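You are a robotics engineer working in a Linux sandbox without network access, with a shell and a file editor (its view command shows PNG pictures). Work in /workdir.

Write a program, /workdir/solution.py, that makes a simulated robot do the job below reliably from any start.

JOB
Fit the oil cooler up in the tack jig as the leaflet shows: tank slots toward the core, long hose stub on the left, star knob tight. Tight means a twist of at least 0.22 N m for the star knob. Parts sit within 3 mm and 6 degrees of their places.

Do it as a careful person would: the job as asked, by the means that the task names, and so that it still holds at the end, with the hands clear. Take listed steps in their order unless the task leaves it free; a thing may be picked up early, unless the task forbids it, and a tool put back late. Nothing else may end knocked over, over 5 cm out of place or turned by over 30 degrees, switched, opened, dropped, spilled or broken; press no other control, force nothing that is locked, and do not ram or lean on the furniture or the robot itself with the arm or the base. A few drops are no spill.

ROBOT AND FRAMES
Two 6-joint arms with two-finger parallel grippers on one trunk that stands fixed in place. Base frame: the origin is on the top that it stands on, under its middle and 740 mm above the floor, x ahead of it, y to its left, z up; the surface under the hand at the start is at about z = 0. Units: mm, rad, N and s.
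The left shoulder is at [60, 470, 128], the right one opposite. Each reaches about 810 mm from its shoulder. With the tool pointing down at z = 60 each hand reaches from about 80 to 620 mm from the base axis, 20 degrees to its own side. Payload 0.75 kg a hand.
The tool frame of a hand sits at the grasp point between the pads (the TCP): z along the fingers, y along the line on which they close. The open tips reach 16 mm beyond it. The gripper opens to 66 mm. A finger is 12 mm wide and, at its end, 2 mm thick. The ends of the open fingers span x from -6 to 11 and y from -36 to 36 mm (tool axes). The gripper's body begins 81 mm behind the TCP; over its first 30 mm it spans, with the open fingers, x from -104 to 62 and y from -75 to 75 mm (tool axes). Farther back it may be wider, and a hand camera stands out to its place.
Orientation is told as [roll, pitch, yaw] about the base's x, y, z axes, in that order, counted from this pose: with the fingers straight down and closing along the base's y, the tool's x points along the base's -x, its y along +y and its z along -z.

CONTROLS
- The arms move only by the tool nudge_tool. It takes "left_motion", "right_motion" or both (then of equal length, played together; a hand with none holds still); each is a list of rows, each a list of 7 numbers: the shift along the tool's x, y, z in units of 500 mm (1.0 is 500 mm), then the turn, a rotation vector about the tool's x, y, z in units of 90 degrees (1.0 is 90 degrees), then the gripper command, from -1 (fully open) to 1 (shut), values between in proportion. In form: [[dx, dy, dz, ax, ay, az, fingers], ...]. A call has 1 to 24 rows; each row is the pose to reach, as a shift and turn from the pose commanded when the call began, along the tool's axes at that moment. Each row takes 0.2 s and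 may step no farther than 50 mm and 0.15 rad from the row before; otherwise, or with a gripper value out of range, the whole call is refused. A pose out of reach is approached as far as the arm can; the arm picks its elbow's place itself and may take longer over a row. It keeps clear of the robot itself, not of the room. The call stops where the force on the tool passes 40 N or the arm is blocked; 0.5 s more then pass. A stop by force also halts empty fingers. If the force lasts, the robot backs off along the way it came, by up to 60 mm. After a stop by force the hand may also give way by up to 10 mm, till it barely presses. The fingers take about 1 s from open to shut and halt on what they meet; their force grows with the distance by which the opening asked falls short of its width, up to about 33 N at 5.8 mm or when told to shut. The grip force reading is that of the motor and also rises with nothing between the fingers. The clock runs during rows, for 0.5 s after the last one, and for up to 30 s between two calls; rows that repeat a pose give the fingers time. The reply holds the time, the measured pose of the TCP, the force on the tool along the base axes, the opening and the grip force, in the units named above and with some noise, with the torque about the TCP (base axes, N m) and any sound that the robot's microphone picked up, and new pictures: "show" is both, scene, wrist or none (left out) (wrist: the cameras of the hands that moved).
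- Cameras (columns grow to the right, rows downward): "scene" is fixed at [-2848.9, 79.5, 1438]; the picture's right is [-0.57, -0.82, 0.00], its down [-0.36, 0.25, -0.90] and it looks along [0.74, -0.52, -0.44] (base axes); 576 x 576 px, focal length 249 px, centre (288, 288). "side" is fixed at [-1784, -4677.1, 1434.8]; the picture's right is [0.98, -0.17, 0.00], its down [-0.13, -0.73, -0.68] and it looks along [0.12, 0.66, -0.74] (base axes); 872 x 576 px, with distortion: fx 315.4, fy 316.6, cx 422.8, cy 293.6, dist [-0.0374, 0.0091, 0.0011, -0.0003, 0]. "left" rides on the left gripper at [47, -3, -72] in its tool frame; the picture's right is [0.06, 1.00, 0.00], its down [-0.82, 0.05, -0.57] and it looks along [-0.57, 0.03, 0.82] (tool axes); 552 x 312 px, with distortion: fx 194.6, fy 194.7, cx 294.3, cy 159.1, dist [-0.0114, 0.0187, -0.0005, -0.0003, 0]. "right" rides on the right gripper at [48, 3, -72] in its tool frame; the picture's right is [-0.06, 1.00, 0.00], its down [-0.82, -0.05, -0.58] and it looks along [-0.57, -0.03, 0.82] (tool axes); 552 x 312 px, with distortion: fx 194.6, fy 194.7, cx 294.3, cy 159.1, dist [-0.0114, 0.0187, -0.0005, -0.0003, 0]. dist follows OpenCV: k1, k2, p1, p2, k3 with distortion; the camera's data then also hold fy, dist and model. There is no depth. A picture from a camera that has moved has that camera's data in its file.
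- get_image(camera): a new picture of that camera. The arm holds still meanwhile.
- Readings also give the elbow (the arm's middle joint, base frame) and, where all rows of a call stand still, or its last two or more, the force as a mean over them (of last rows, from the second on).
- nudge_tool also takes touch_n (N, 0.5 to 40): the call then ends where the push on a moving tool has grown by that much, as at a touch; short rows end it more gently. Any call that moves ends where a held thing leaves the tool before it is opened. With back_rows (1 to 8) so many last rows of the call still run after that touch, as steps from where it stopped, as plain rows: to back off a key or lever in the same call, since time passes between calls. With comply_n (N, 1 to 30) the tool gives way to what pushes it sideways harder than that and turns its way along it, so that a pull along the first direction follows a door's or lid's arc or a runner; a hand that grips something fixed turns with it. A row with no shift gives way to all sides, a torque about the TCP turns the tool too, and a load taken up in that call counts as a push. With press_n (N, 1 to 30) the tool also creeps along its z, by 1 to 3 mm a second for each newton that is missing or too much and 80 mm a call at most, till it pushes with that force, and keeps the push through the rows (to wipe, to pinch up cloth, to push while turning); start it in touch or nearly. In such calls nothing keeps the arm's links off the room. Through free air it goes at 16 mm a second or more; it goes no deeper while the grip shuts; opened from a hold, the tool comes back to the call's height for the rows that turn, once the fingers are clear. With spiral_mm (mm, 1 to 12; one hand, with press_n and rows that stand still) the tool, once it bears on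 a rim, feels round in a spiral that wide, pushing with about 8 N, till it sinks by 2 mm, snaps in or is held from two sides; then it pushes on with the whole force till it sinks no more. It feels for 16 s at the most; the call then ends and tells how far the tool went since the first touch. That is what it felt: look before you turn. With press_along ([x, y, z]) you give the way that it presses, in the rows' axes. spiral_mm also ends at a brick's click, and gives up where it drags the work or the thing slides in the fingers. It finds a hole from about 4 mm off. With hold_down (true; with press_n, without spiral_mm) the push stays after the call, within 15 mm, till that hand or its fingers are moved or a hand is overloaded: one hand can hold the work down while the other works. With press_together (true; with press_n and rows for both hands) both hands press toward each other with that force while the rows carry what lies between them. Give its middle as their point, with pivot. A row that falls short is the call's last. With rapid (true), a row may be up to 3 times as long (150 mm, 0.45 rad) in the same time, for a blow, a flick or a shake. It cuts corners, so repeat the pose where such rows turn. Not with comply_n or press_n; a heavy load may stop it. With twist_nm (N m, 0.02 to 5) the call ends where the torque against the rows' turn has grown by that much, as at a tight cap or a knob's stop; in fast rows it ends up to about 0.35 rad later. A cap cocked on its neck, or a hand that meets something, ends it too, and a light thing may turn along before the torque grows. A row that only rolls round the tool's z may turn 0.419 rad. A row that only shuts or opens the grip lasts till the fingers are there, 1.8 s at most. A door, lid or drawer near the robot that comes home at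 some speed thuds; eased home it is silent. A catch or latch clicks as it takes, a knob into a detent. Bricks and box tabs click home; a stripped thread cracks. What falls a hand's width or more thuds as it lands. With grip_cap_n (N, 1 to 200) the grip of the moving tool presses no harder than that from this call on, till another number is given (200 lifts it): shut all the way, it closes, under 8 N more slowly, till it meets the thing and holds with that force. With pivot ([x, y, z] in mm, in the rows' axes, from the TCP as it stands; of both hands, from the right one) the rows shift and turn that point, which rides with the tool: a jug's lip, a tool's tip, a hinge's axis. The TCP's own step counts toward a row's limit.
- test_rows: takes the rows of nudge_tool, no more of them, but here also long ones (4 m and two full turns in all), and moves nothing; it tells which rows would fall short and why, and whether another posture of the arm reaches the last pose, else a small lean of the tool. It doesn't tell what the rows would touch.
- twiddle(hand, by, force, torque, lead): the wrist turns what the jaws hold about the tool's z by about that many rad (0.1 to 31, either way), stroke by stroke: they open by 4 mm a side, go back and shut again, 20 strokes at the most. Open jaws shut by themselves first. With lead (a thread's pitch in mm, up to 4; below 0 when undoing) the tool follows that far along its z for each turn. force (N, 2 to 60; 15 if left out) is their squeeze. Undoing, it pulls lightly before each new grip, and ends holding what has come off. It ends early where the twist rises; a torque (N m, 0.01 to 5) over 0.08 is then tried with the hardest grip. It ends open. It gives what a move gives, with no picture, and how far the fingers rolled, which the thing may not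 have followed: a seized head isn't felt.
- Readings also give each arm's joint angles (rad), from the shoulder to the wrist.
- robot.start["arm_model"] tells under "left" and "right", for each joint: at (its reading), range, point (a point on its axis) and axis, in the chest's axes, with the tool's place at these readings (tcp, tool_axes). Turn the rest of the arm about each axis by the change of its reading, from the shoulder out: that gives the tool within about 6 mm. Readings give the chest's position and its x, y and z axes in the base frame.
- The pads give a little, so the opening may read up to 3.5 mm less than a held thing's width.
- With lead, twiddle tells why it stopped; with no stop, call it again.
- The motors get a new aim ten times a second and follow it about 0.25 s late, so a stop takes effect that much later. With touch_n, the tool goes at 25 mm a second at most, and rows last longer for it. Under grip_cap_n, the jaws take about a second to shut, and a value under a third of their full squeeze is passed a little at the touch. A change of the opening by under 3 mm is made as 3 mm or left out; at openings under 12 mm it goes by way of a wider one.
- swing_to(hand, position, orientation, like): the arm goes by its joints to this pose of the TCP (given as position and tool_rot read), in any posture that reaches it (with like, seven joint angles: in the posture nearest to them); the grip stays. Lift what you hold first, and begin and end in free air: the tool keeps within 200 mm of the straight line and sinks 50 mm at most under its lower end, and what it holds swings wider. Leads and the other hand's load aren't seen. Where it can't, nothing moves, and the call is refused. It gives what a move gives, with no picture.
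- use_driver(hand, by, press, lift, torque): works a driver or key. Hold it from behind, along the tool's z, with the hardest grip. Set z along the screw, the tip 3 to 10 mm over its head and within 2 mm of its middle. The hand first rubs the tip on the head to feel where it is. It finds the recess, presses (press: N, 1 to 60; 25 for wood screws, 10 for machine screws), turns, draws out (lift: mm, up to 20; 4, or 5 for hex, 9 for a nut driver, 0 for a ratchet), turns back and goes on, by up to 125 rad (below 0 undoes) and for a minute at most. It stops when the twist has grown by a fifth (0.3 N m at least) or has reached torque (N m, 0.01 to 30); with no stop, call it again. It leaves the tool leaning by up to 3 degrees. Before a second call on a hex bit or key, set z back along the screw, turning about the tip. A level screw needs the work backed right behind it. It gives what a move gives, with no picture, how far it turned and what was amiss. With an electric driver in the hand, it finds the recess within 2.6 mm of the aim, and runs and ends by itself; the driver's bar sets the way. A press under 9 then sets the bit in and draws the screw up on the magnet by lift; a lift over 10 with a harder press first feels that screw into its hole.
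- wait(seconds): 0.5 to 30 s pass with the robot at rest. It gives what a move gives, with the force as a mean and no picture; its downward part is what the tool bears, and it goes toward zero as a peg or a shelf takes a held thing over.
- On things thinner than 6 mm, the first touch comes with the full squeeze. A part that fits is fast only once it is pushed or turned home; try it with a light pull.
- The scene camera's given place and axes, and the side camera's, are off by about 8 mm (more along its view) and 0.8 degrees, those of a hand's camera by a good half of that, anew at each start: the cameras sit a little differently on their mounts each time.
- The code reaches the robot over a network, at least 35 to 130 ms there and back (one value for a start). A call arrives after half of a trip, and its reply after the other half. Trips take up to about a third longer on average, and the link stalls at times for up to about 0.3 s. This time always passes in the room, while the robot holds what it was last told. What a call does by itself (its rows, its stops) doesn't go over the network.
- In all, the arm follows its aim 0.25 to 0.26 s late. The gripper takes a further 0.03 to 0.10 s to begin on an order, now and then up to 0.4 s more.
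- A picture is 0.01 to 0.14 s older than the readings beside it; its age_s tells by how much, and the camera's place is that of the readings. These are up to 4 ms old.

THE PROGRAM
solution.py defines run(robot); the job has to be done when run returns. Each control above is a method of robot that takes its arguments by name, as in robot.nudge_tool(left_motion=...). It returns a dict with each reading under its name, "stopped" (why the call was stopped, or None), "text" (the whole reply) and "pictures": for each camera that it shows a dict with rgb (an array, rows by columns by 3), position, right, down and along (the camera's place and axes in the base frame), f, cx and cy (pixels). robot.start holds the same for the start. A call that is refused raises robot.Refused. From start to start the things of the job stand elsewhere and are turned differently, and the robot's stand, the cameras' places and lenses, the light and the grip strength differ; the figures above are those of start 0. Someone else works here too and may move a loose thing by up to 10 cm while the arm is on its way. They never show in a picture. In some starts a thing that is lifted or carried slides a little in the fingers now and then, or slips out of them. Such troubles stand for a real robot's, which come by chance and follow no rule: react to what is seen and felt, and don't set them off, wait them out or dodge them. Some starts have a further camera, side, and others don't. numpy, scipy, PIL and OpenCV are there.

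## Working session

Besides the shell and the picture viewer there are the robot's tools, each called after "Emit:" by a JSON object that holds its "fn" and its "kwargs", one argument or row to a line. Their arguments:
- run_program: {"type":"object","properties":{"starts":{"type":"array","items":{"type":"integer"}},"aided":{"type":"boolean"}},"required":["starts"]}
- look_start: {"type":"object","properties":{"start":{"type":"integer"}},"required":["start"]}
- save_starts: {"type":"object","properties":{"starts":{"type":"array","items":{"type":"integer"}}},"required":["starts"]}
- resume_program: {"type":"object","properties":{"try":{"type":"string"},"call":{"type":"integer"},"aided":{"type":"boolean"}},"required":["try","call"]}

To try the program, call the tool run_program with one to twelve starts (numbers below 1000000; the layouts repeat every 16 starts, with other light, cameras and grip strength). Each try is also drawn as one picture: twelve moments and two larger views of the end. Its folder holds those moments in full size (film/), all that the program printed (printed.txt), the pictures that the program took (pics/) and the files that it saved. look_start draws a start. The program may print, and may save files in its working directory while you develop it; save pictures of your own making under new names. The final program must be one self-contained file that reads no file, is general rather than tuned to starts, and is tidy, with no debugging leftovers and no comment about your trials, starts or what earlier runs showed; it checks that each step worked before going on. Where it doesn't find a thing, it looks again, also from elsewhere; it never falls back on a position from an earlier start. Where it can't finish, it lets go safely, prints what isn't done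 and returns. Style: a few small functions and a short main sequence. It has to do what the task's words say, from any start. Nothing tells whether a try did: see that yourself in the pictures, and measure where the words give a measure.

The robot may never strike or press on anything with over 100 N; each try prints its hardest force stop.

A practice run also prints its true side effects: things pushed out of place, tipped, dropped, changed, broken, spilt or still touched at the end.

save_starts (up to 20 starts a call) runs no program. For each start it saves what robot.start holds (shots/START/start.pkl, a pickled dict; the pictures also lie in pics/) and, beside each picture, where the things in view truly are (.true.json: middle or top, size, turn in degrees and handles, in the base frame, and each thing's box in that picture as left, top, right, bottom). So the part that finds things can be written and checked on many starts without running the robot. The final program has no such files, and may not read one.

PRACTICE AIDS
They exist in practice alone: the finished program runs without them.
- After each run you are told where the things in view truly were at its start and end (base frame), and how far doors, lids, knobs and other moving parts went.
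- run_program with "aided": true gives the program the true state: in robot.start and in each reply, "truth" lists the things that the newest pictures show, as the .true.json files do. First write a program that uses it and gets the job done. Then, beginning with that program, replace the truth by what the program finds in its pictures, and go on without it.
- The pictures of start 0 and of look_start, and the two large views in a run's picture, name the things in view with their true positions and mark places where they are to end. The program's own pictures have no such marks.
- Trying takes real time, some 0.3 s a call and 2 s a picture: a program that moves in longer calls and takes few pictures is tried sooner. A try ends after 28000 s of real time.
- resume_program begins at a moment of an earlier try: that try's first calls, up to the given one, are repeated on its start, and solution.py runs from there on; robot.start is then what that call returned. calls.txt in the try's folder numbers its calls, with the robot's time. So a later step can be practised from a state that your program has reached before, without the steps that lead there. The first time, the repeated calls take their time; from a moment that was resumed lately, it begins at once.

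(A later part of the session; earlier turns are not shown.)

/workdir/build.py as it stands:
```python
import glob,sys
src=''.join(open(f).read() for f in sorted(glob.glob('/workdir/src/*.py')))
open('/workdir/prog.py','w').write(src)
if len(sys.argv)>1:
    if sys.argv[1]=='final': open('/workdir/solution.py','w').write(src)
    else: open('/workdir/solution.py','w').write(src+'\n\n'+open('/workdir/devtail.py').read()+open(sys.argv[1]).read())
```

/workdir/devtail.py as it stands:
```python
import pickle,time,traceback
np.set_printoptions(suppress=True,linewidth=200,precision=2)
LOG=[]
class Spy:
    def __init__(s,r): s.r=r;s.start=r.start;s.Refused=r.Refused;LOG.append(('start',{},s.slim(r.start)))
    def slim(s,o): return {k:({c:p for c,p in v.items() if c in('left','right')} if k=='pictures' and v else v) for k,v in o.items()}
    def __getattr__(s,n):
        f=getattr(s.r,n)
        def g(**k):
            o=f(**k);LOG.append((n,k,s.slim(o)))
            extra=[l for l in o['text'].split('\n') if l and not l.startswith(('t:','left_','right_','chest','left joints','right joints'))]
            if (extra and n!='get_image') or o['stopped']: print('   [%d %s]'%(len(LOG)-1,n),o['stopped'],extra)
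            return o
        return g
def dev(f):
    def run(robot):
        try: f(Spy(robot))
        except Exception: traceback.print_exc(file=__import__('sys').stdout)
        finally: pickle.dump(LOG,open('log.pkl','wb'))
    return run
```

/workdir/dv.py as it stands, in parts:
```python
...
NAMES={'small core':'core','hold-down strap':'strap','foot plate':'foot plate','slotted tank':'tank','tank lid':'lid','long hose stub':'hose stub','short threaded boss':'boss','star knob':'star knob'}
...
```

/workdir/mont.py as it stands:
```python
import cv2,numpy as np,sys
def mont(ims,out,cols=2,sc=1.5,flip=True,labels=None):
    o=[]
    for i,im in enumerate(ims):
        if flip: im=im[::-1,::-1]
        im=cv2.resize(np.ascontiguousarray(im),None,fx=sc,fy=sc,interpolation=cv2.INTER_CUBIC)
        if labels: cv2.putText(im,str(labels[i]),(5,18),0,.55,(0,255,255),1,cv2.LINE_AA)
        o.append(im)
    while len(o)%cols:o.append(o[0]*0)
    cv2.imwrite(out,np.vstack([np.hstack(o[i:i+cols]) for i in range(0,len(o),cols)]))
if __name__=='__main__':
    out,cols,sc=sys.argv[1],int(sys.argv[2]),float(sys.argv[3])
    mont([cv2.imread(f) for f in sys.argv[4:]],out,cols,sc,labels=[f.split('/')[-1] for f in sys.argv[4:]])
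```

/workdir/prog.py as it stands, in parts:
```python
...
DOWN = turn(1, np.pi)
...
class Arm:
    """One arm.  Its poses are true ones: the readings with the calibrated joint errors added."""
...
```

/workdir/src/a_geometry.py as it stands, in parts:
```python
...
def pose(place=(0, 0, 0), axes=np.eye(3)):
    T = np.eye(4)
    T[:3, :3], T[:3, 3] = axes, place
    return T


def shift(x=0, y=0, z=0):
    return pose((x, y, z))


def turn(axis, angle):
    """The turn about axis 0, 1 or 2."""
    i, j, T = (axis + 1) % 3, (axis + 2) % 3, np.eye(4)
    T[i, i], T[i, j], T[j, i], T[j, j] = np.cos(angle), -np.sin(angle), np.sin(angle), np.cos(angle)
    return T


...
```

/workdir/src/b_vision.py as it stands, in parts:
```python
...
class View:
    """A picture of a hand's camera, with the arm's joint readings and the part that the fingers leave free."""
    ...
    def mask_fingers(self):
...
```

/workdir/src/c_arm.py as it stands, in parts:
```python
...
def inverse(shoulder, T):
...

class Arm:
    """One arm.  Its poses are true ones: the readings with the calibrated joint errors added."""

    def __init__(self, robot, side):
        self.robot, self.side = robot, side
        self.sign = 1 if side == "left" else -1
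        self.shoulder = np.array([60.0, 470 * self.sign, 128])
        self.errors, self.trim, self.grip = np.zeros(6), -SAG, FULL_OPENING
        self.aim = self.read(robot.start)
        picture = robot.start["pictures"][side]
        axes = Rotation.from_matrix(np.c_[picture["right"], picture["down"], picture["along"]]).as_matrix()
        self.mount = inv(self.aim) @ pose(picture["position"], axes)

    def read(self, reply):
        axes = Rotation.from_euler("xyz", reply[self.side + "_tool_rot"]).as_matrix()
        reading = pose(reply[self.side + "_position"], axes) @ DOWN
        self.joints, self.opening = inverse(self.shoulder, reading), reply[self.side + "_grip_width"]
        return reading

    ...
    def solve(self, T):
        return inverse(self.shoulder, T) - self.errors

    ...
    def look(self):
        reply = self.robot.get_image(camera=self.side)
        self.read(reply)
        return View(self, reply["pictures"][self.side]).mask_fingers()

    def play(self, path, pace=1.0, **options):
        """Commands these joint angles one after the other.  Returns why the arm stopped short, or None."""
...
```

View /workdir/tmp/a.png

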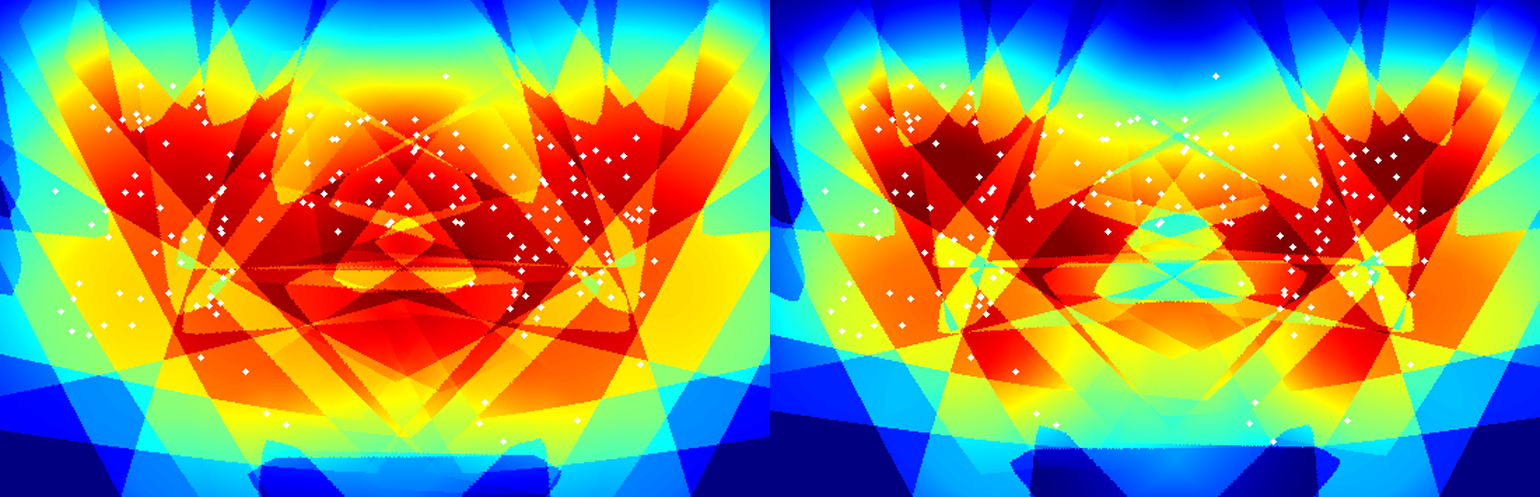

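```bash
cd /workdir; cat > x_survey.py <<'EOF'
def polar(arm,radius,azimuth,z,tilt=0,yaw=0):
    return pose(arm.shoulder*(1,1,0))@turn(2,arm.sign*np.radians(azimuth))@shift(radius,0,z)@turn(2,arm.sign*np.radians(yaw))@turn(1,np.radians(tilt))@DOWN
SURVEY=[(200,-76,280,20,10),(330,-72,280,20,-40),(480,-64,230,0,0),(450,-45,270,0,-10),(400,-36,270,10,-30),(420,-25,270,10,10),(350,-30,270,20,40),(330,-12,280,20,-30),(180,-12,280,20,0)]
@dev
def run(robot):
    A=[Arm(robot,'left'),Arm(robot,'right')]
    for a in A: a.play([a.solve(polar(a,*SURVEY[-1]))+a.trim])
    for a in A:
        for s in SURVEY:
            q=a.solve(polar(a,*s))+a.trim
            a.play([q,q,q]);a.look()
    print(list(LOG[-1][2].keys()))
EOF
python3 build.py x_survey.py
```

```text
(no output)
```

Emit:
{"fn": "run_program", "kwargs": {
  "starts": [15,5,8,9,1,12,22,29],
  "aided": true
}}

```text
start 15: the program ran to its end; ended at 7 s after 4 calls; force stops 0; side effects: none; picture: runs/008_start15/film.png
truly, at the start (base frame, mm): small core middle [494.0, 379.0, 43.0], turned 122.0 degrees; hold-down strap middle [78.0, -246.0, 5.0], turned 110.0 degrees; foot plate middle [480.0, 104.0, 8.0], turned 179.0 degrees; slotted tank middle [274.0, 467.0, 38.0], turned -23.0 degrees; tank lid middle [469.0, -15.0, 6.0], turned -99.0 degrees; foot plate middle [105.0, -113.0, 8.0], turned -125.0 degrees; slotted tank middle [424.0, -239.0, 38.0], turned -177.0 degrees; tank lid middle [469.0, -79.0, 6.0], turned -149.0 degrees; long hose stub middle [319.0, 358.0, 22.0], turned -126.0 degrees; short threaded boss middle [363.0, -260.0, 12.0], turned 128.0 degrees; star knob middle [265.0, -156.0, 14.0], turned -143.0 degrees; tack jig middle [271.0, 50.0, 61.0],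 turned -90.0 degrees; leaflet middle [688.0, -67.0, 133.0], turned -105.0 degrees
truly, at the end (base frame, mm): small core middle [494.0, 379.0, 43.0], turned 122.0 degrees; hold-down strap middle [78.0, -246.0, 5.0], turned 110.0 degrees; foot plate middle [480.0, 104.0, 8.0], turned 179.0 degrees; slotted tank middle [274.0, 467.0, 38.0], turned -23.0 degrees; tank lid middle [469.0, -15.0, 6.0], turned -99.0 degrees; foot plate middle [105.0, -113.0, 8.0], turned -125.0 degrees; slotted tank middle [424.0, -239.0, 38.0], turned -177.0 degrees; tank lid middle [469.0, -79.0, 6.0], turned -149.0 degrees; long hose stub middle [319.0, 358.0, 22.0], turned -126.0 degrees; short threaded boss middle [363.0, -260.0, 12.0], turned 128.0 degrees; star knob middle [265.0, -156.0, 14.0], turned -143.0 degrees; wide fin middle [247.0, -495.0, 5.0], turned -90.0 degrees; wide fin middle [332.0, -495.0, 5.0], turned -90.0 degrees; narrow fin middle [407.0, -495.0, 5.0], turned -90.0 degrees; long bar middle [460.0, -495.0, 5.0], turned -90.0 degrees; tack jig middle [271.0, 50.0, 61.0], turned -90.0 degrees
   [1 nudge_tool] None ['head pan, tilt: [0.178, 1.119]']
   [2 nudge_tool] None ['head pan, tilt: [0.178, 1.119]']
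   [3 nudge_tool] None ['head pan, tilt: [0.178, 1.119]']
Traceback (most recent call last):
  File "solution.py", line 441, in run
    try: f(Spy(robot))
         ~^^^^^^^^^^^^
  File "solution.py", line 455, in run
    a.play([q,q,q]);a.look()
                    ~~~~~~^^
  File "solution.py", line 379, in look
    self.read(reply)
    ~~~~~~~~~^^^^^^^
  File "solution.py", line 358, in read
    axes = Rotation.from_euler("xyz", reply[self.side + "_tool_rot"]).as_matrix()
                                      ~~~~~^^^^^^^^^^^^^^^^^^^^^^^^^
KeyError: 'left_tool_rot'

start 5: the program ran to its end; ended at 7 s after 4 calls; force stops 0; side effects: none; picture: runs/008_start5/film.png
truly, at the start (base frame, mm): small core middle [526.0, 297.0, 43.0], turned -60.0 degrees; hold-down strap middle [505.0, 30.0, 5.0], turned -80.0 degrees; foot plate middle [402.0, 116.0, 8.0], turned 31.0 degrees; slotted tank middle [405.0, 264.0, 38.0], turned -96.0 degrees; tank lid middle [234.0, 492.0, 6.0], turned -147.0 degrees; foot plate middle [289.0, -238.0, 8.0], turned 26.0 degrees; slotted tank middle [464.0, -271.0, 38.0], turned 71.0 degrees; tank lid middle [571.0, -58.0, 6.0], turned 72.0 degrees; long hose stub middle [252.0, 379.0, 22.0], turned 111.0 degrees; star knob middle [365.0, -333.0, 14.0], turned -93.0 degrees; tack jig middle [271.0, 50.0, 61.0], turned -90.0 degrees; leaflet middle [724.0, -4.0, 133.0], turned -88.0 degrees
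truly, at the end (base frame, mm): small core middle [526.0, 297.0, 43.0], turned -60.0 degrees; hold-down strap middle [505.0, 30.0, 5.0], turned -80.0 degrees; foot plate middle [402.0, 116.0, 8.0], turned 31.0 degrees; slotted tank middle [405.0, 264.0, 38.0], turned -96.0 degrees; tank lid middle [234.0, 492.0, 6.0], turned -147.0 degrees; slotted tank middle [464.0, -271.0, 38.0], turned 71.0 degrees; tank lid middle [571.0, -58.0, 6.0], turned 72.0 degrees; long hose stub middle [252.0, 379.0, 22.0], turned 111.0 degrees; short threaded boss middle [196.0, -211.0, 12.0], turned 89.0 degrees; star knob middle [365.0, -333.0, 14.0], turned -93.0 degrees; wide fin middle [247.0, -495.0, 5.0], turned -90.0 degrees; wide fin middle [332.0, -495.0, 5.0], turned -90.0 degrees; narrow fin middle [407.0, -495.0, 5.0], turned -90.0 degrees; long bar middle [460.0, -495.0, 5.0], turned -90.0 degrees; tack jig middle [271.0, 50.0, 61.0], turned -90.0 degrees; long bar middle [505.0, -495.0, 5.0], turned -90.0 degrees
Traceback (most recent call last):
  File "solution.py", line 441, in run
    try: f(Spy(robot))
         ~^^^^^^^^^^^^
  File "solution.py", line 455, in run
    a.play([q,q,q]);a.look()
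                    ~~~~~~^^
  File "solution.py", line 379, in look
    self.read(reply)
    ~~~~~~~~~^^^^^^^
  File "solution.py", line 358, in read
    axes = Rotation.from_euler("xyz", reply[self.side + "_tool_rot"]).as_matrix()
                                      ~~~~~^^^^^^^^^^^^^^^^^^^^^^^^^
KeyError: 'left_tool_rot'

start 8: the program ran to its end; ended at 8 s after 4 calls; force stops 0; side effects: none; picture: runs/008_start8/film.png
truly, at the start (base frame, mm): small core middle [508.0, 405.0, 43.0], turned 88.0 degrees; hold-down strap middle [239.0, -150.0, 5.0], turned 103.0 degrees; foot plate middle [89.0, 198.0, 8.0], turned -113.0 degrees; slotted tank middle [366.0, 259.0, 38.0], turned 137.0 degrees; tank lid middle [402.0, 379.0, 6.0], turned -147.0 degrees; foot plate middle [390.0, -219.0, 8.0], turned 12.0 degrees; slotted tank middle [276.0, -278.0, 38.0], turned 47.0 degrees; tank lid middle [462.0, -12.0, 6.0], turned -82.0 degrees; long hose stub middle [257.0, 279.0, 22.0], turned 123.0 degrees; short threaded boss middle [158.0, -336.0, 12.0], turned -44.0 degrees; star knob middle [367.0, -324.0, 14.0], turned -170.0 degrees; tack jig middle [271.0, 50.0, 61.0], turned -90.0 degrees; leaflet middle [671.0, -42.0, 133.0], turned -109.0 degrees
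truly, at the end (base frame, mm): small core middle [508.0, 405.0, 43.0], turned 88.0 degrees; hold-down strap middle [239.0, -150.0, 5.0], turned 103.0 degrees; foot plate middle [89.0, 198.0, 8.0], turned -113.0 degrees; slotted tank middle [366.0, 259.0, 38.0], turned 137.0 degrees; tank lid middle [402.0, 379.0, 6.0], turned -147.0 degrees; foot plate middle [390.0, -219.0, 8.0], turned 12.0 degrees; slotted tank middle [276.0, -278.0, 38.0], turned 47.0 degrees; tank lid middle [462.0, -12.0, 6.0], turned -82.0 degrees; long hose stub middle [257.0, 279.0, 22.0], turned 123.0 degrees; short threaded boss middle [158.0, -336.0, 12.0], turned -44.0 degrees; star knob middle [367.0, -324.0, 14.0], turned -170.0 degrees; wide fin middle [247.0, -495.0, 5.0], turned -90.0 degrees; wide fin middle [332.0, -495.0, 5.0], turned -90.0 degrees; narrow fin middle [407.0, -495.0, 5.0], turned -90.0 degrees; long bar middle [460.0, -495.0, 5.0], turned -90.0 degrees; long bar middle [505.0, -495.0, 5.0], turned -90.0 degrees
   [1 nudge_tool] None ['head pan, tilt: [0.049, 1.054]']
   [2 nudge_tool] None ['head pan, tilt: [0.049, 1.054]']
   [3 nudge_tool] None ['head pan, tilt: [0.049, 1.054]']
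Traceback (most recent call last):
  File "solution.py", line 441, in run
    try: f(Spy(robot))
         ~^^^^^^^^^^^^
  File "solution.py", line 455, in run
    a.play([q,q,q]);a.look()
                    ~~~~~~^^
  File "solution.py", line 379, in look
    self.read(reply)
    ~~~~~~~~~^^^^^^^
  File "solution.py", line 358, in read
    axes = Rotation.from_euler("xyz", reply[self.side + "_tool_rot"]).as_matrix()
                                      ~~~~~^^^^^^^^^^^^^^^^^^^^^^^^^
KeyError: 'left_tool_rot'

start 9: the program ran to its end; ended at 8 s after 4 calls; force stops 0; side effects: none; picture: runs/008_start9/film.png
truly, at the start (base frame, mm): small core middle [511.0, 368.0, 43.0], turned 76.0 degrees; hold-down strap middle [327.0, -168.0, 5.0], turned -68.0 degrees; foot plate middle [367.0, 208.0, 8.0], turned 16.0 degrees; slotted tank middle [340.0, 425.0, 38.0], turned -22.0 degrees; tank lid middle [363.0, 21.0, 6.0], turned -52.0 degrees; foot plate middle [482.0, -29.0, 8.0], turned -59.0 degrees; slotted tank middle [361.0, -80.0, 38.0], turned -153.0 degrees; long hose stub middle [207.0, 477.0, 22.0], turned -153.0 degrees; short threaded boss middle [275.0, -93.0, 12.0], turned 94.0 degrees; star knob middle [290.0, -280.0, 14.0], turned 149.0 degrees; tack jig middle [221.0, 100.0, 61.0], turned -90.0 degrees; leaflet middle [675.0, 78.0, 133.0], turned -89.0 degrees
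truly, at the end (base frame, mm): small core middle [511.0, 368.0, 43.0], turned 76.0 degrees; hold-down strap middle [327.0, -168.0, 5.0], turned -68.0 degrees; foot plate middle [367.0, 208.0, 8.0], turned 16.0 degrees; slotted tank middle [340.0, 425.0, 38.0], turned -22.0 degrees; tank lid middle [363.0, 21.0, 6.0], turned -52.0 degrees; foot plate middle [482.0, -29.0, 8.0], turned -59.0 degrees; slotted tank middle [361.0, -80.0, 38.0], turned -153.0 degrees; tank lid middle [161.0, -309.0, 6.0], turned 11.0 degrees; long hose stub middle [207.0, 477.0, 22.0], turned -153.0 degrees; short threaded boss middle [275.0, -93.0, 12.0], turned 94.0 degrees; wide fin middle [197.0, -445.0, 5.0], turned -90.0 degrees; wide fin middle [282.0, -445.0, 5.0], turned -90.0 degrees; narrow fin middle [357.0, -445.0, 5.0], turned -90.0 degrees; long bar middle [410.0, -445.0, 5.0], turned -90.0 degrees; tack jig middle [221.0, 100.0, 61.0], turned -90.0 degrees; short bar middle [305.0, -635.0, 5.0], turned 0.0 degrees
Traceback (most recent call last):
  File "solution.py", line 441, in run
    try: f(Spy(robot))
         ~^^^^^^^^^^^^
  File "solution.py", line 455, in run
    a.play([q,q,q]);a.look()
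                    ~~~~~~^^
  File "solution.py", line 379, in look
    self.read(reply)
    ~~~~~~~~~^^^^^^^
  File "solution.py", line 358, in read
    axes = Rotation.from_euler("xyz", reply[self.side + "_tool_rot"]).as_matrix()
                                      ~~~~~^^^^^^^^^^^^^^^^^^^^^^^^^
KeyError: 'left_tool_rot'

start 1: the program ran to its end; ended at 7 s after 4 calls; force stops 0; side effects: none; picture: runs/008_start1/film.png
truly, at the start (base frame, mm): small core middle [475.0, 343.0, 43.0], turned -154.0 degrees; hold-down strap middle [397.0, -81.0, 5.0], turned -172.0 degrees; foot plate middle [148.0, 229.0, 8.0], turned -147.0 degrees; slotted tank middle [359.0, 449.0, 38.0], turned -149.0 degrees; tank lid middle [340.0, 292.0, 6.0], turned 108.0 degrees; foot plate middle [470.0, -144.0, 8.0], turned 105.0 degrees; slotted tank middle [349.0, -204.0, 38.0], turned -29.0 degrees; tank lid middle [389.0, 97.0, 6.0], turned 36.0 degrees; long hose stub middle [243.0, 299.0, 22.0], turned 146.0 degrees; short threaded boss middle [482.0, -246.0, 12.0], turned -165.0 degrees; star knob middle [317.0, -288.0, 14.0], turned -134.0 degrees; tack jig middle [271.0, 50.0, 61.0], turned -90.0 degrees; leaflet middle [700.0, 76.0, 133.0], turned -99.0 degrees
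truly, at the end (base frame, mm): small core middle [475.0, 343.0, 43.0], turned -154.0 degrees; hold-down strap middle [397.0, -81.0, 5.0], turned -172.0 degrees; foot plate middle [148.0, 229.0, 8.0], turned -147.0 degrees; slotted tank middle [359.0, 449.0, 38.0], turned -149.0 degrees; tank lid middle [340.0, 292.0, 6.0], turned 108.0 degrees; foot plate middle [470.0, -144.0, 8.0], turned 105.0 degrees; slotted tank middle [349.0, -204.0, 38.0], turned -29.0 degrees; tank lid middle [389.0, 97.0, 6.0], turned 36.0 degrees; long hose stub middle [243.0, 299.0, 22.0], turned 146.0 degrees; short threaded boss middle [482.0, -246.0, 12.0], turned -165.0 degrees; star knob middle [317.0, -288.0, 14.0], turned -134.0 degrees; wide fin middle [247.0, -495.0, 5.0], turned -90.0 degrees; wide fin middle [332.0, -495.0, 5.0], turned -90.0 degrees; narrow fin middle [407.0, -495.0, 5.0], turned -90.0 degrees; long bar middle [460.0, -495.0, 5.0], turned -90.0 degrees; tack jig middle [271.0, 50.0, 61.0], turned -90.0 degrees
   [1 nudge_tool] None ['head pan, tilt: [0.183, 1.112]']
   [2 nudge_tool] None ['head pan, tilt: [0.183, 1.112]']
   [3 nudge_tool] None ['head pan, tilt: [0.183, 1.112]']
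Traceback (most recent call last):
  File "solution.py", line 441, in run
    try: f(Spy(robot))
         ~^^^^^^^^^^^^
  File "solution.py", line 455, in run
    a.play([q,q,q]);a.look()
                    ~~~~~~^^
  File "solution.py", line 379, in look
    self.read(reply)
    ~~~~~~~~~^^^^^^^
  File "solution.py", line 358, in read
    axes = Rotation.from_euler("xyz", reply[self.side + "_tool_rot"]).as_matrix()
                                      ~~~~~^^^^^^^^^^^^^^^^^^^^^^^^^
KeyError: 'left_tool_rot'

start 12: the program ran to its end; ended at 8 s after 4 calls; force stops 0; side effects: none; picture: runs/008_start12/film.png
truly, at the start (base frame, mm): small core middle [557.0, 333.0, 43.0], turned -3.0 degrees; hold-down strap middle [323.0, -206.0, 5.0], turned 65.0 degrees; foot plate middle [515.0, 137.0, 8.0], turned 114.0 degrees; slotted tank middle [404.0, 401.0, 38.0], turned 134.0 degrees; tank lid middle [347.0, 262.0, 6.0], turned -87.0 degrees; foot plate middle [306.0, -356.0, 8.0], turned 3.0 degrees; slotted tank middle [450.0, -290.0, 38.0], turned -35.0 degrees; tank lid middle [382.0, -126.0, 6.0], turned 28.0 degrees; star knob middle [417.0, -200.0, 14.0], turned 59.0 degrees; tack jig middle [271.0, 50.0, 61.0], turned -90.0 degrees
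truly, at the end (base frame, mm): small core middle [557.0, 333.0, 43.0], turned -3.0 degrees; hold-down strap middle [323.0, -206.0, 5.0], turned 65.0 degrees; foot plate middle [515.0, 137.0, 8.0], turned 114.0 degrees; slotted tank middle [404.0, 401.0, 38.0], turned 134.0 degrees; foot plate middle [306.0, -356.0, 8.0], turned 3.0 degrees; slotted tank middle [450.0, -290.0, 38.0], turned -35.0 degrees; tank lid middle [382.0, -126.0, 6.0], turned 28.0 degrees; long hose stub middle [175.0, 392.0, 22.0], turned -84.0 degrees; short threaded boss middle [87.0, -196.0, 12.0], turned 68.0 degrees; star knob middle [417.0, -200.0, 14.0], turned 59.0 degrees; wide fin middle [247.0, -495.0, 5.0], turned -90.0 degrees; wide fin middle [332.0, -495.0, 5.0], turned -90.0 degrees; narrow fin middle [407.0, -495.0, 5.0], turned -90.0 degrees; long bar middle [460.0, -495.0, 5.0], turned -90.0 degrees; tack jig middle [271.0, 50.0, 61.0], turned -90.0 degrees; long bar middle [505.0, -495.0, 5.0], turned -90.0 degrees
Traceback (most recent call last):
  File "solution.py", line 441, in run
    try: f(Spy(robot))
         ~^^^^^^^^^^^^
  File "solution.py", line 455, in run
    a.play([q,q,q]);a.look()
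                    ~~~~~~^^
  File "solution.py", line 379, in look
    self.read(reply)
    ~~~~~~~~~^^^^^^^
  File "solution.py", line 358, in read
    axes = Rotation.from_euler("xyz", reply[self.side + "_tool_rot"]).as_matrix()
                                      ~~~~~^^^^^^^^^^^^^^^^^^^^^^^^^
KeyError: 'left_tool_rot'

start 22: the program ran to its end; ended at 7 s after 4 calls; force stops 0; side effects: none; picture: runs/008_start22/film.png
truly, at the start (base frame, mm): small core middle [556.0, 378.0, 43.0], turned -71.0 degrees; hold-down strap middle [384.0, -68.0, 5.0], turned 0.0 degrees; foot plate middle [391.0, 146.0, 8.0], turned -131.0 degrees; slotted tank middle [410.0, 261.0, 38.0], turned 31.0 degrees; tank lid middle [242.0, 280.0, 6.0], turned -106.0 degrees; foot plate middle [161.0, -234.0, 8.0], turned 178.0 degrees; slotted tank middle [401.0, -255.0, 38.0], turned -162.0 degrees; tank lid middle [510.0, 55.0, 6.0], turned 126.0 degrees; long hose stub middle [238.0, 391.0, 22.0], turned 113.0 degrees; short threaded boss middle [156.0, 70.0, 12.0], turned -69.0 degrees; star knob middle [254.0, -294.0, 14.0], turned 24.0 degrees; tack jig middle [271.0, 50.0, 61.0], turned -90.0 degrees; leaflet middle [676.0, -48.0, 133.0], turned -93.0 degrees
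truly, at the end (base frame, mm): small core middle [556.0, 378.0, 43.0], turned -71.0 degrees; hold-down strap middle [384.0, -68.0, 5.0], turned 0.0 degrees; foot plate middle [391.0, 146.0, 8.0], turned -131.0 degrees; slotted tank middle [410.0, 261.0, 38.0], turned 31.0 degrees; tank lid middle [242.0, 280.0, 6.0], turned -106.0 degrees; foot plate middle [161.0, -234.0, 8.0], turned 178.0 degrees; slotted tank middle [401.0, -255.0, 38.0], turned -162.0 degrees; tank lid middle [510.0, 55.0, 6.0], turned 126.0 degrees; long hose stub middle [238.0, 391.0, 22.0], turned 113.0 degrees; short threaded boss middle [156.0, 70.0, 12.0], turned -69.0 degrees; star knob middle [254.0, -294.0, 14.0], turned 24.0 degrees; wide fin middle [247.0, -495.0, 5.0], turned -90.0 degrees; wide fin middle [332.0, -495.0, 5.0], turned -90.0 degrees; narrow fin middle [407.0, -495.0, 5.0], turned -90.0 degrees; long bar middle [460.0, -495.0, 5.0], turned -90.0 degrees; long bar middle [505.0, -495.0, 5.0], turned -90.0 degrees
   [1 nudge_tool] None ['head pan, tilt: [0.145, 0.986]']
   [2 nudge_tool] None ['head pan, tilt: [0.145, 0.986]']
   [3 nudge_tool] None ['head pan, tilt: [0.145, 0.986]']
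Traceback (most recent call last):
  File "solution.py", line 441, in run
    try: f(Spy(robot))
         ~^^^^^^^^^^^^
  File "solution.py", line 455, in run
    a.play([q,q,q]);a.look()
                    ~~~~~~^^
  File "solution.py", line 379, in look
    self.read(reply)
    ~~~~~~~~~^^^^^^^
  File "solution.py", line 358, in read
    axes = Rotation.from_euler("xyz", reply[self.side + "_tool_rot"]).as_matrix()
                                      ~~~~~^^^^^^^^^^^^^^^^^^^^^^^^^
KeyError: 'left_tool_rot'

start 29: the program ran to its end; ended at 8 s after 4 calls; force stops 0; side effects: none; picture: runs/008_start29/film.png
truly, at the start (base frame, mm): small core middle [383.0, 350.0, 43.0], turned 177.0 degrees; hold-down strap middle [429.0, -98.0, 5.0], turned -164.0 degrees; foot plate middle [220.0, 411.0, 8.0], turned -177.0 degrees; slotted tank middle [282.0, 261.0, 38.0], turned -51.0 degrees; tank lid middle [486.0, 189.0, 6.0], turned 128.0 degrees; foot plate middle [339.0, -257.0, 8.0], turned 2.0 degrees; slotted tank middle [456.0, -312.0, 38.0], turned -79.0 degrees; tank lid middle [390.0, 52.0, 6.0], turned -84.0 degrees; long hose stub middle [89.0, 167.0, 22.0], turned -105.0 degrees; short threaded boss middle [310.0, -186.0, 12.0], turned 22.0 degrees; star knob middle [378.0, -354.0, 14.0], turned -76.0 degrees; tack jig middle [271.0, 50.0, 61.0], turned -90.0 degrees; leaflet middle [688.0, 94.0, 133.0], turned -79.0 degrees
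truly, at the end (base frame, mm): small core middle [383.0, 350.0, 43.0], turned 177.0 degrees; hold-down strap middle [429.0, -98.0, 5.0], turned -164.0 degrees; foot plate middle [220.0, 411.0, 8.0], turned -177.0 degrees; slotted tank middle [282.0, 261.0, 38.0], turned -51.0 degrees; tank lid middle [486.0, 189.0, 6.0], turned 128.0 degrees; foot plate middle [339.0, -257.0, 8.0], turned 2.0 degrees; slotted tank middle [456.0, -312.0, 38.0], turned -79.0 degrees; tank lid middle [390.0, 52.0, 6.0], turned -84.0 degrees; long hose stub middle [89.0, 167.0, 22.0], turned -105.0 degrees; short threaded boss middle [310.0, -186.0, 12.0], turned 22.0 degrees; star knob middle [378.0, -354.0, 14.0], turned -76.0 degrees; wide fin middle [247.0, -495.0, 5.0], turned -90.0 degrees; wide fin middle [332.0, -495.0, 5.0], turned -90.0 degrees; narrow fin middle [407.0, -495.0, 5.0], turned -90.0 degrees; long bar middle [460.0, -495.0, 5.0], turned -90.0 degrees; tack jig middle [271.0, 50.0, 61.0], turned -90.0 degrees
Traceback (most recent call last):
  File "solution.py", line 441, in run
    try: f(Spy(robot))
         ~^^^^^^^^^^^^
  File "solution.py", line 455, in run
    a.play([q,q,q]);a.look()
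                    ~~~~~~^^
  File "solution.py", line 379, in look
    self.read(reply)
    ~~~~~~~~~^^^^^^^
  File "solution.py", line 358, in read
    axes = Rotation.from_euler("xyz", reply[self.side + "_tool_rot"]).as_matrix()
                                      ~~~~~^^^^^^^^^^^^^^^^^^^^^^^^^
KeyError: 'left_tool_rot'
```

```bash
ls /workdir/runs
```

```text
002_start1
003_start0
004_start0
004_start3
005_start3
006_start3
007_start3
008_start1
008_start12
008_start15
008_start22
008_start29
008_start5
008_start8
008_start9
```

```bash
cd /workdir; rm -rf runs/008_*; python3 - <<'EOF'
s=open('src/c_arm.py').read()
s=s.replace('''        picture = robot.start["pictures"][side]
        axes = Rotation.from_matrix(np.c_[picture["right"], picture["down"], picture["along"]]).as_matrix()
        self.mount = inv(self.aim) @ pose(picture["position"], axes)
''','''        self.mount = self.given_mount = inv(self.aim) @ camera_pose(robot.start["pictures"][side])
''')
s=s.replace('''        reply = self.robot.get_image(camera=self.side)
        self.read(reply)
        return View(self, reply["pictures"][self.side]).mask_fingers()
''','''        picture = self.robot.get_image(camera=self.side)["pictures"][self.side]
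        self.joints = (self.joints + inverse(self.shoulder, camera_pose(picture) @ inv(self.given_mount))) / 2
        return View(self, picture).mask_fingers()
''')
s=s.replace('''class Arm:''','''def camera_pose(picture):
    axes = np.c_[picture["right"], picture["down"], picture["along"]]
    return pose(picture["position"], Rotation.from_matrix(axes).as_matrix())


class Arm:''')
open('src/c_arm.py','w').write(s)
s=open('devtail.py').read()
s=s.replace("'right joints')","'right joints','head pan')")
open('devtail.py','w').write(s)
EOF
sed -i '/LOG\[-1\]/d' x_survey.py; python3 build.py x_survey.py
```

```text
(no output)
```

Emit:
{"fn": "run_program", "kwargs": {
  "starts": [15],
  "aided": true
}}

```text
start 15: the program ran to its end; ended at 43 s after 38 calls; force stops 0; side effects: none; picture: runs/009_start15/film.png
truly, at the start (base frame, mm): small core middle [494.0, 379.0, 43.0], turned 122.0 degrees; hold-down strap middle [78.0, -246.0, 5.0], turned 110.0 degrees; foot plate middle [480.0, 104.0, 8.0], turned 179.0 degrees; slotted tank middle [274.0, 467.0, 38.0], turned -23.0 degrees; tank lid middle [469.0, -15.0, 6.0], turned -99.0 degrees; foot plate middle [105.0, -113.0, 8.0], turned -125.0 degrees; slotted tank middle [424.0, -239.0, 38.0], turned -177.0 degrees; tank lid middle [469.0, -79.0, 6.0], turned -149.0 degrees; long hose stub middle [319.0, 358.0, 22.0], turned -126.0 degrees; short threaded boss middle [363.0, -260.0, 12.0], turned 128.0 degrees; star knob middle [265.0, -156.0, 14.0], turned -143.0 degrees; tack jig middle [271.0, 50.0, 61.0], turned -90.0 degrees; leaflet middle [688.0, -67.0, 133.0], turned -105.0 degrees
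truly, at the end (base frame, mm): small core middle [494.0, 379.0, 43.0], turned 122.0 degrees; hold-down strap middle [78.0, -246.0, 5.0], turned 110.0 degrees; foot plate middle [480.0, 104.0, 8.0], turned 179.0 degrees; slotted tank middle [274.0, 467.0, 38.0], turned -23.0 degrees; tank lid middle [469.0, -15.0, 6.0], turned -99.0 degrees; foot plate middle [105.0, -113.0, 8.0], turned -125.0 degrees; slotted tank middle [424.0, -239.0, 38.0], turned -177.0 degrees; tank lid middle [469.0, -79.0, 6.0], turned -149.0 degrees; long hose stub middle [319.0, 358.0, 22.0], turned -126.0 degrees; short threaded boss middle [363.0, -260.0, 12.0], turned 128.0 degrees; star knob middle [265.0, -156.0, 14.0], turned -143.0 degrees; wide fin middle [247.0, -495.0, 5.0], turned -90.0 degrees; wide fin middle [332.0, -495.0, 5.0], turned -90.0 degrees; narrow fin middle [407.0, -495.0, 5.0], turned -90.0 degrees; long bar middle [460.0, -495.0, 5.0], turned -90.0 degrees; long bar middle [505.0, -495.0, 5.0], turned -90.0 degrees
```

```bash
ls /workdir/runs
```

```text
002_start1
003_start0
004_start0
004_start3
005_start3
006_start3
007_start3
009_start15
```

Emit:
{"fn": "run_program", "kwargs": {
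  "starts": [5,8,9,17,22],
  "aided": true
}}

```text
start 5: the program ran to its end; ended at 45 s after 38 calls; force stops 0; side effects: none; picture: runs/010_start5/film.png
truly, at the start (base frame, mm): small core middle [526.0, 297.0, 43.0], turned -60.0 degrees; hold-down strap middle [505.0, 30.0, 5.0], turned -80.0 degrees; foot plate middle [402.0, 116.0, 8.0], turned 31.0 degrees; slotted tank middle [405.0, 264.0, 38.0], turned -96.0 degrees; tank lid middle [234.0, 492.0, 6.0], turned -147.0 degrees; foot plate middle [289.0, -238.0, 8.0], turned 26.0 degrees; slotted tank middle [464.0, -271.0, 38.0], turned 71.0 degrees; tank lid middle [571.0, -58.0, 6.0], turned 72.0 degrees; long hose stub middle [252.0, 379.0, 22.0], turned 111.0 degrees; star knob middle [365.0, -333.0, 14.0], turned -93.0 degrees; tack jig middle [271.0, 50.0, 61.0], turned -90.0 degrees; leaflet middle [724.0, -4.0, 133.0], turned -88.0 degrees
truly, at the end (base frame, mm): small core middle [526.0, 297.0, 43.0], turned -60.0 degrees; hold-down strap middle [505.0, 30.0, 5.0], turned -80.0 degrees; slotted tank middle [405.0, 264.0, 38.0], turned -96.0 degrees; tank lid middle [234.0, 492.0, 6.0], turned -147.0 degrees; slotted tank middle [464.0, -271.0, 38.0], turned 71.0 degrees; tank lid middle [571.0, -58.0, 6.0], turned 72.0 degrees; long hose stub middle [252.0, 379.0, 22.0], turned 111.0 degrees; short threaded boss middle [196.0, -211.0, 12.0], turned 89.0 degrees; star knob middle [365.0, -333.0, 14.0], turned -93.0 degrees; wide fin middle [247.0, -495.0, 5.0], turned -90.0 degrees; wide fin middle [332.0, -495.0, 5.0], turned -90.0 degrees; narrow fin middle [407.0, -495.0, 5.0], turned -90.0 degrees; long bar middle [460.0, -495.0, 5.0], turned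 -90.0 degrees; long bar middle [505.0, -495.0, 5.0], turned -90.0 degrees; short bar middle [355.0, -685.0, 5.0], turned 0.0 degrees; brazing fixture middle [260.0, -730.0, 47.0], turned -90.0 degrees

start 8: the program ran to its end; ended at 44 s after 38 calls; force stops 0; side effects: none; picture: runs/010_start8/film.png
truly, at the start (base frame, mm): small core middle [508.0, 405.0, 43.0], turned 88.0 degrees; hold-down strap middle [239.0, -150.0, 5.0], turned 103.0 degrees; foot plate middle [89.0, 198.0, 8.0], turned -113.0 degrees; slotted tank middle [366.0, 259.0, 38.0], turned 137.0 degrees; tank lid middle [402.0, 379.0, 6.0], turned -147.0 degrees; foot plate middle [390.0, -219.0, 8.0], turned 12.0 degrees; slotted tank middle [276.0, -278.0, 38.0], turned 47.0 degrees; tank lid middle [462.0, -12.0, 6.0], turned -82.0 degrees; long hose stub middle [257.0, 279.0, 22.0], turned 123.0 degrees; short threaded boss middle [158.0, -336.0, 12.0], turned -44.0 degrees; star knob middle [367.0, -324.0, 14.0], turned -170.0 degrees; tack jig middle [271.0, 50.0, 61.0], turned -90.0 degrees; leaflet middle [671.0, -42.0, 133.0], turned -109.0 degrees
truly, at the end (base frame, mm): small core middle [508.0, 405.0, 43.0], turned 88.0 degrees; hold-down strap middle [239.0, -150.0, 5.0], turned 103.0 degrees; foot plate middle [89.0, 198.0, 8.0], turned -113.0 degrees; slotted tank middle [366.0, 259.0, 38.0], turned 137.0 degrees; tank lid middle [402.0, 379.0, 6.0], turned -147.0 degrees; foot plate middle [390.0, -219.0, 8.0], turned 12.0 degrees; slotted tank middle [276.0, -278.0, 38.0], turned 47.0 degrees; tank lid middle [462.0, -12.0, 6.0], turned -82.0 degrees; long hose stub middle [257.0, 279.0, 22.0], turned 123.0 degrees; short threaded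 boss middle [158.0, -336.0, 12.0], turned -44.0 degrees; star knob middle [367.0, -324.0, 14.0], turned -170.0 degrees; wide fin middle [247.0, -495.0, 5.0], turned -90.0 degrees; wide fin middle [332.0, -495.0, 5.0], turned -90.0 degrees; narrow fin middle [407.0, -495.0, 5.0], turned -90.0 degrees; long bar middle [460.0, -495.0, 5.0], turned -90.0 degrees; long bar middle [505.0, -495.0, 5.0], turned -90.0 degrees

start 9: the program ran to its end; ended at 46 s after 38 calls; force stops 0; side effects: none; picture: runs/010_start9/film.png
truly, at the start (base frame, mm): small core middle [511.0, 368.0, 43.0], turned 76.0 degrees; hold-down strap middle [327.0, -168.0, 5.0], turned -68.0 degrees; foot plate middle [367.0, 208.0, 8.0], turned 16.0 degrees; slotted tank middle [340.0, 425.0, 38.0], turned -22.0 degrees; tank lid middle [363.0, 21.0, 6.0], turned -52.0 degrees; foot plate middle [482.0, -29.0, 8.0], turned -59.0 degrees; slotted tank middle [361.0, -80.0, 38.0], turned -153.0 degrees; long hose stub middle [207.0, 477.0, 22.0], turned -153.0 degrees; short threaded boss middle [275.0, -93.0, 12.0], turned 94.0 degrees; star knob middle [290.0, -280.0, 14.0], turned 149.0 degrees; tack jig middle [221.0, 100.0, 61.0], turned -90.0 degrees; leaflet middle [675.0, 78.0, 133.0], turned -89.0 degrees
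truly, at the end (base frame, mm): small core middle [511.0, 368.0, 43.0], turned 76.0 degrees; hold-down strap middle [327.0, -168.0, 5.0], turned -68.0 degrees; slotted tank middle [340.0, 425.0, 38.0], turned -22.0 degrees; foot plate middle [482.0, -29.0, 8.0], turned -59.0 degrees; slotted tank middle [361.0, -80.0, 38.0], turned -153.0 degrees; tank lid middle [161.0, -309.0, 6.0], turned 11.0 degrees; long hose stub middle [207.0, 477.0, 22.0], turned -153.0 degrees; short threaded boss middle [275.0, -93.0, 12.0], turned 94.0 degrees; wide fin middle [197.0, -445.0, 5.0], turned -90.0 degrees; wide fin middle [282.0, -445.0, 5.0], turned -90.0 degrees; narrow fin middle [357.0, -445.0, 5.0], turned -90.0 degrees; long bar middle [410.0, -445.0, 5.0], turned -90.0 degrees; short bar middle [305.0, -635.0, 5.0], turned 0.0 degrees; long bar middle [455.0, -445.0, 5.0], turned -90.0 degrees; brazing fixture middle [210.0, -680.0, 47.0], turned -90.0 degrees; graphite block middle [373.0, -680.0, 5.0], turned -90.0 degrees

start 17: the program ran to its end; ended at 43 s after 38 calls; force stops 0; side effects: none; picture: runs/010_start17/film.png
truly, at the start (base frame, mm): small core middle [475.0, 343.0, 43.0], turned -154.0 degrees; hold-down strap middle [397.0, -81.0, 5.0], turned -172.0 degrees; foot plate middle [148.0, 229.0, 8.0], turned -147.0 degrees; slotted tank middle [359.0, 449.0, 38.0], turned -149.0 degrees; tank lid middle [340.0, 292.0, 6.0], turned 108.0 degrees; foot plate middle [470.0, -144.0, 8.0], turned 105.0 degrees; slotted tank middle [349.0, -204.0, 38.0], turned -29.0 degrees; tank lid middle [389.0, 97.0, 6.0], turned 36.0 degrees; long hose stub middle [243.0, 299.0, 22.0], turned 146.0 degrees; short threaded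 boss middle [482.0, -246.0, 12.0], turned -165.0 degrees; star knob middle [317.0, -288.0, 14.0], turned -134.0 degrees; tack jig middle [271.0, 50.0, 61.0], turned -90.0 degrees; leaflet middle [700.0, 76.0, 133.0], turned -99.0 degrees
truly, at the end (base frame, mm): small core middle [475.0, 343.0, 43.0], turned -154.0 degrees; hold-down strap middle [397.0, -81.0, 5.0], turned -172.0 degrees; foot plate middle [148.0, 229.0, 8.0], turned -147.0 degrees; slotted tank middle [359.0, 449.0, 38.0], turned -149.0 degrees; tank lid middle [340.0, 292.0, 6.0], turned 108.0 degrees; foot plate middle [470.0, -144.0, 8.0], turned 105.0 degrees; slotted tank middle [349.0, -204.0, 38.0], turned -29.0 degrees; tank lid middle [389.0, 97.0, 6.0], turned 36.0 degrees; long hose stub middle [243.0, 299.0, 22.0], turned 146.0 degrees; short threaded boss middle [482.0, -246.0, 12.0], turned -165.0 degrees; star knob middle [317.0, -288.0, 14.0], turned -134.0 degrees; wide fin middle [247.0, -495.0, 5.0], turned -90.0 degrees; wide fin middle [332.0, -495.0, 5.0], turned -90.0 degrees; narrow fin middle [407.0, -495.0, 5.0], turned -90.0 degrees; long bar middle [460.0, -495.0, 5.0], turned -90.0 degrees; long bar middle [505.0, -495.0, 5.0], turned -90.0 degrees

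start 22: the program ran to its end; ended at 43 s after 38 calls; force stops 0; side effects: none; picture: runs/010_start22/film.png
truly, at the start (base frame, mm): small core middle [556.0, 378.0, 43.0], turned -71.0 degrees; hold-down strap middle [384.0, -68.0, 5.0], turned 0.0 degrees; foot plate middle [391.0, 146.0, 8.0], turned -131.0 degrees; slotted tank middle [410.0, 261.0, 38.0], turned 31.0 degrees; tank lid middle [242.0, 280.0, 6.0], turned -106.0 degrees; foot plate middle [161.0, -234.0, 8.0], turned 178.0 degrees; slotted tank middle [401.0, -255.0, 38.0], turned -162.0 degrees; tank lid middle [510.0, 55.0, 6.0], turned 126.0 degrees; long hose stub middle [238.0, 391.0, 22.0], turned 113.0 degrees; short threaded boss middle [156.0, 70.0, 12.0], turned -69.0 degrees; star knob middle [254.0, -294.0, 14.0], turned 24.0 degrees; tack jig middle [271.0, 50.0, 61.0], turned -90.0 degrees; leaflet middle [676.0, -48.0, 133.0], turned -93.0 degrees
truly, at the end (base frame, mm): small core middle [556.0, 378.0, 43.0], turned -71.0 degrees; hold-down strap middle [384.0, -68.0, 5.0], turned 0.0 degrees; foot plate middle [391.0, 146.0, 8.0], turned -131.0 degrees; slotted tank middle [410.0, 261.0, 38.0], turned 31.0 degrees; tank lid middle [242.0, 280.0, 6.0], turned -106.0 degrees; foot plate middle [161.0, -234.0, 8.0], turned 178.0 degrees; slotted tank middle [401.0, -255.0, 38.0], turned -162.0 degrees; tank lid middle [510.0, 55.0, 6.0], turned 126.0 degrees; long hose stub middle [238.0, 391.0, 22.0], turned 113.0 degrees; short threaded boss middle [156.0, 70.0, 12.0], turned -69.0 degrees; star knob middle [254.0, -294.0, 14.0], turned 24.0 degrees; wide fin middle [247.0, -495.0, 5.0], turned -90.0 degrees; wide fin middle [332.0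, -495.0, 5.0], turned -90.0 degrees; narrow fin middle [407.0, -495.0, 5.0], turned -90.0 degrees; long bar middle [460.0, -495.0, 5.0], turned -90.0 degrees; long bar middle [505.0, -495.0, 5.0], turned -90.0 degrees
```

```bash
cd /workdir; cat >> dv.py <<'EOF'
def load(run): return pickle.load(open(glob.glob(f'/workdir/runs/{run}*/log.pkl')[-1],'rb'))
class Replay:
    def __init__(s,run): s.log=load(run);s.start=s.log[0][2];s.i=0;s.Refused=Exception
    def __getattr__(s,n):
        def f(**k):
            s.i+=1
            if s.i>=len(s.log) or s.log[s.i][0]!=n: raise EOFError(s.i)
            return s.log[s.i][2]
        return f
def logged_truth(log):
    D={}
    for n,k,o in log:
        t=o.get('truth') or []
        for t in (t['things'] if isinstance(t,dict) else t):
            if t['name'] in NAMES: D[(t['name'],*t['centre'])]=t
    return [(NAMES[t['name']],shift(*t['centre'][:2])@turn(2,np.radians(t['yaw']+90*(t['name']=='hold-down strap')))) for t in D.values()]
EOF
python3 - <<'EOF'
from dv import *
L=load('009_start15');print(len(logged_truth(L)))
mont([list(o['pictures'].values())[0]['rgb'][...,::-1] for n,k,o in L if n=='get_image'][:12],'tmp/a.png',3,1)
EOF
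```

```text
11
```

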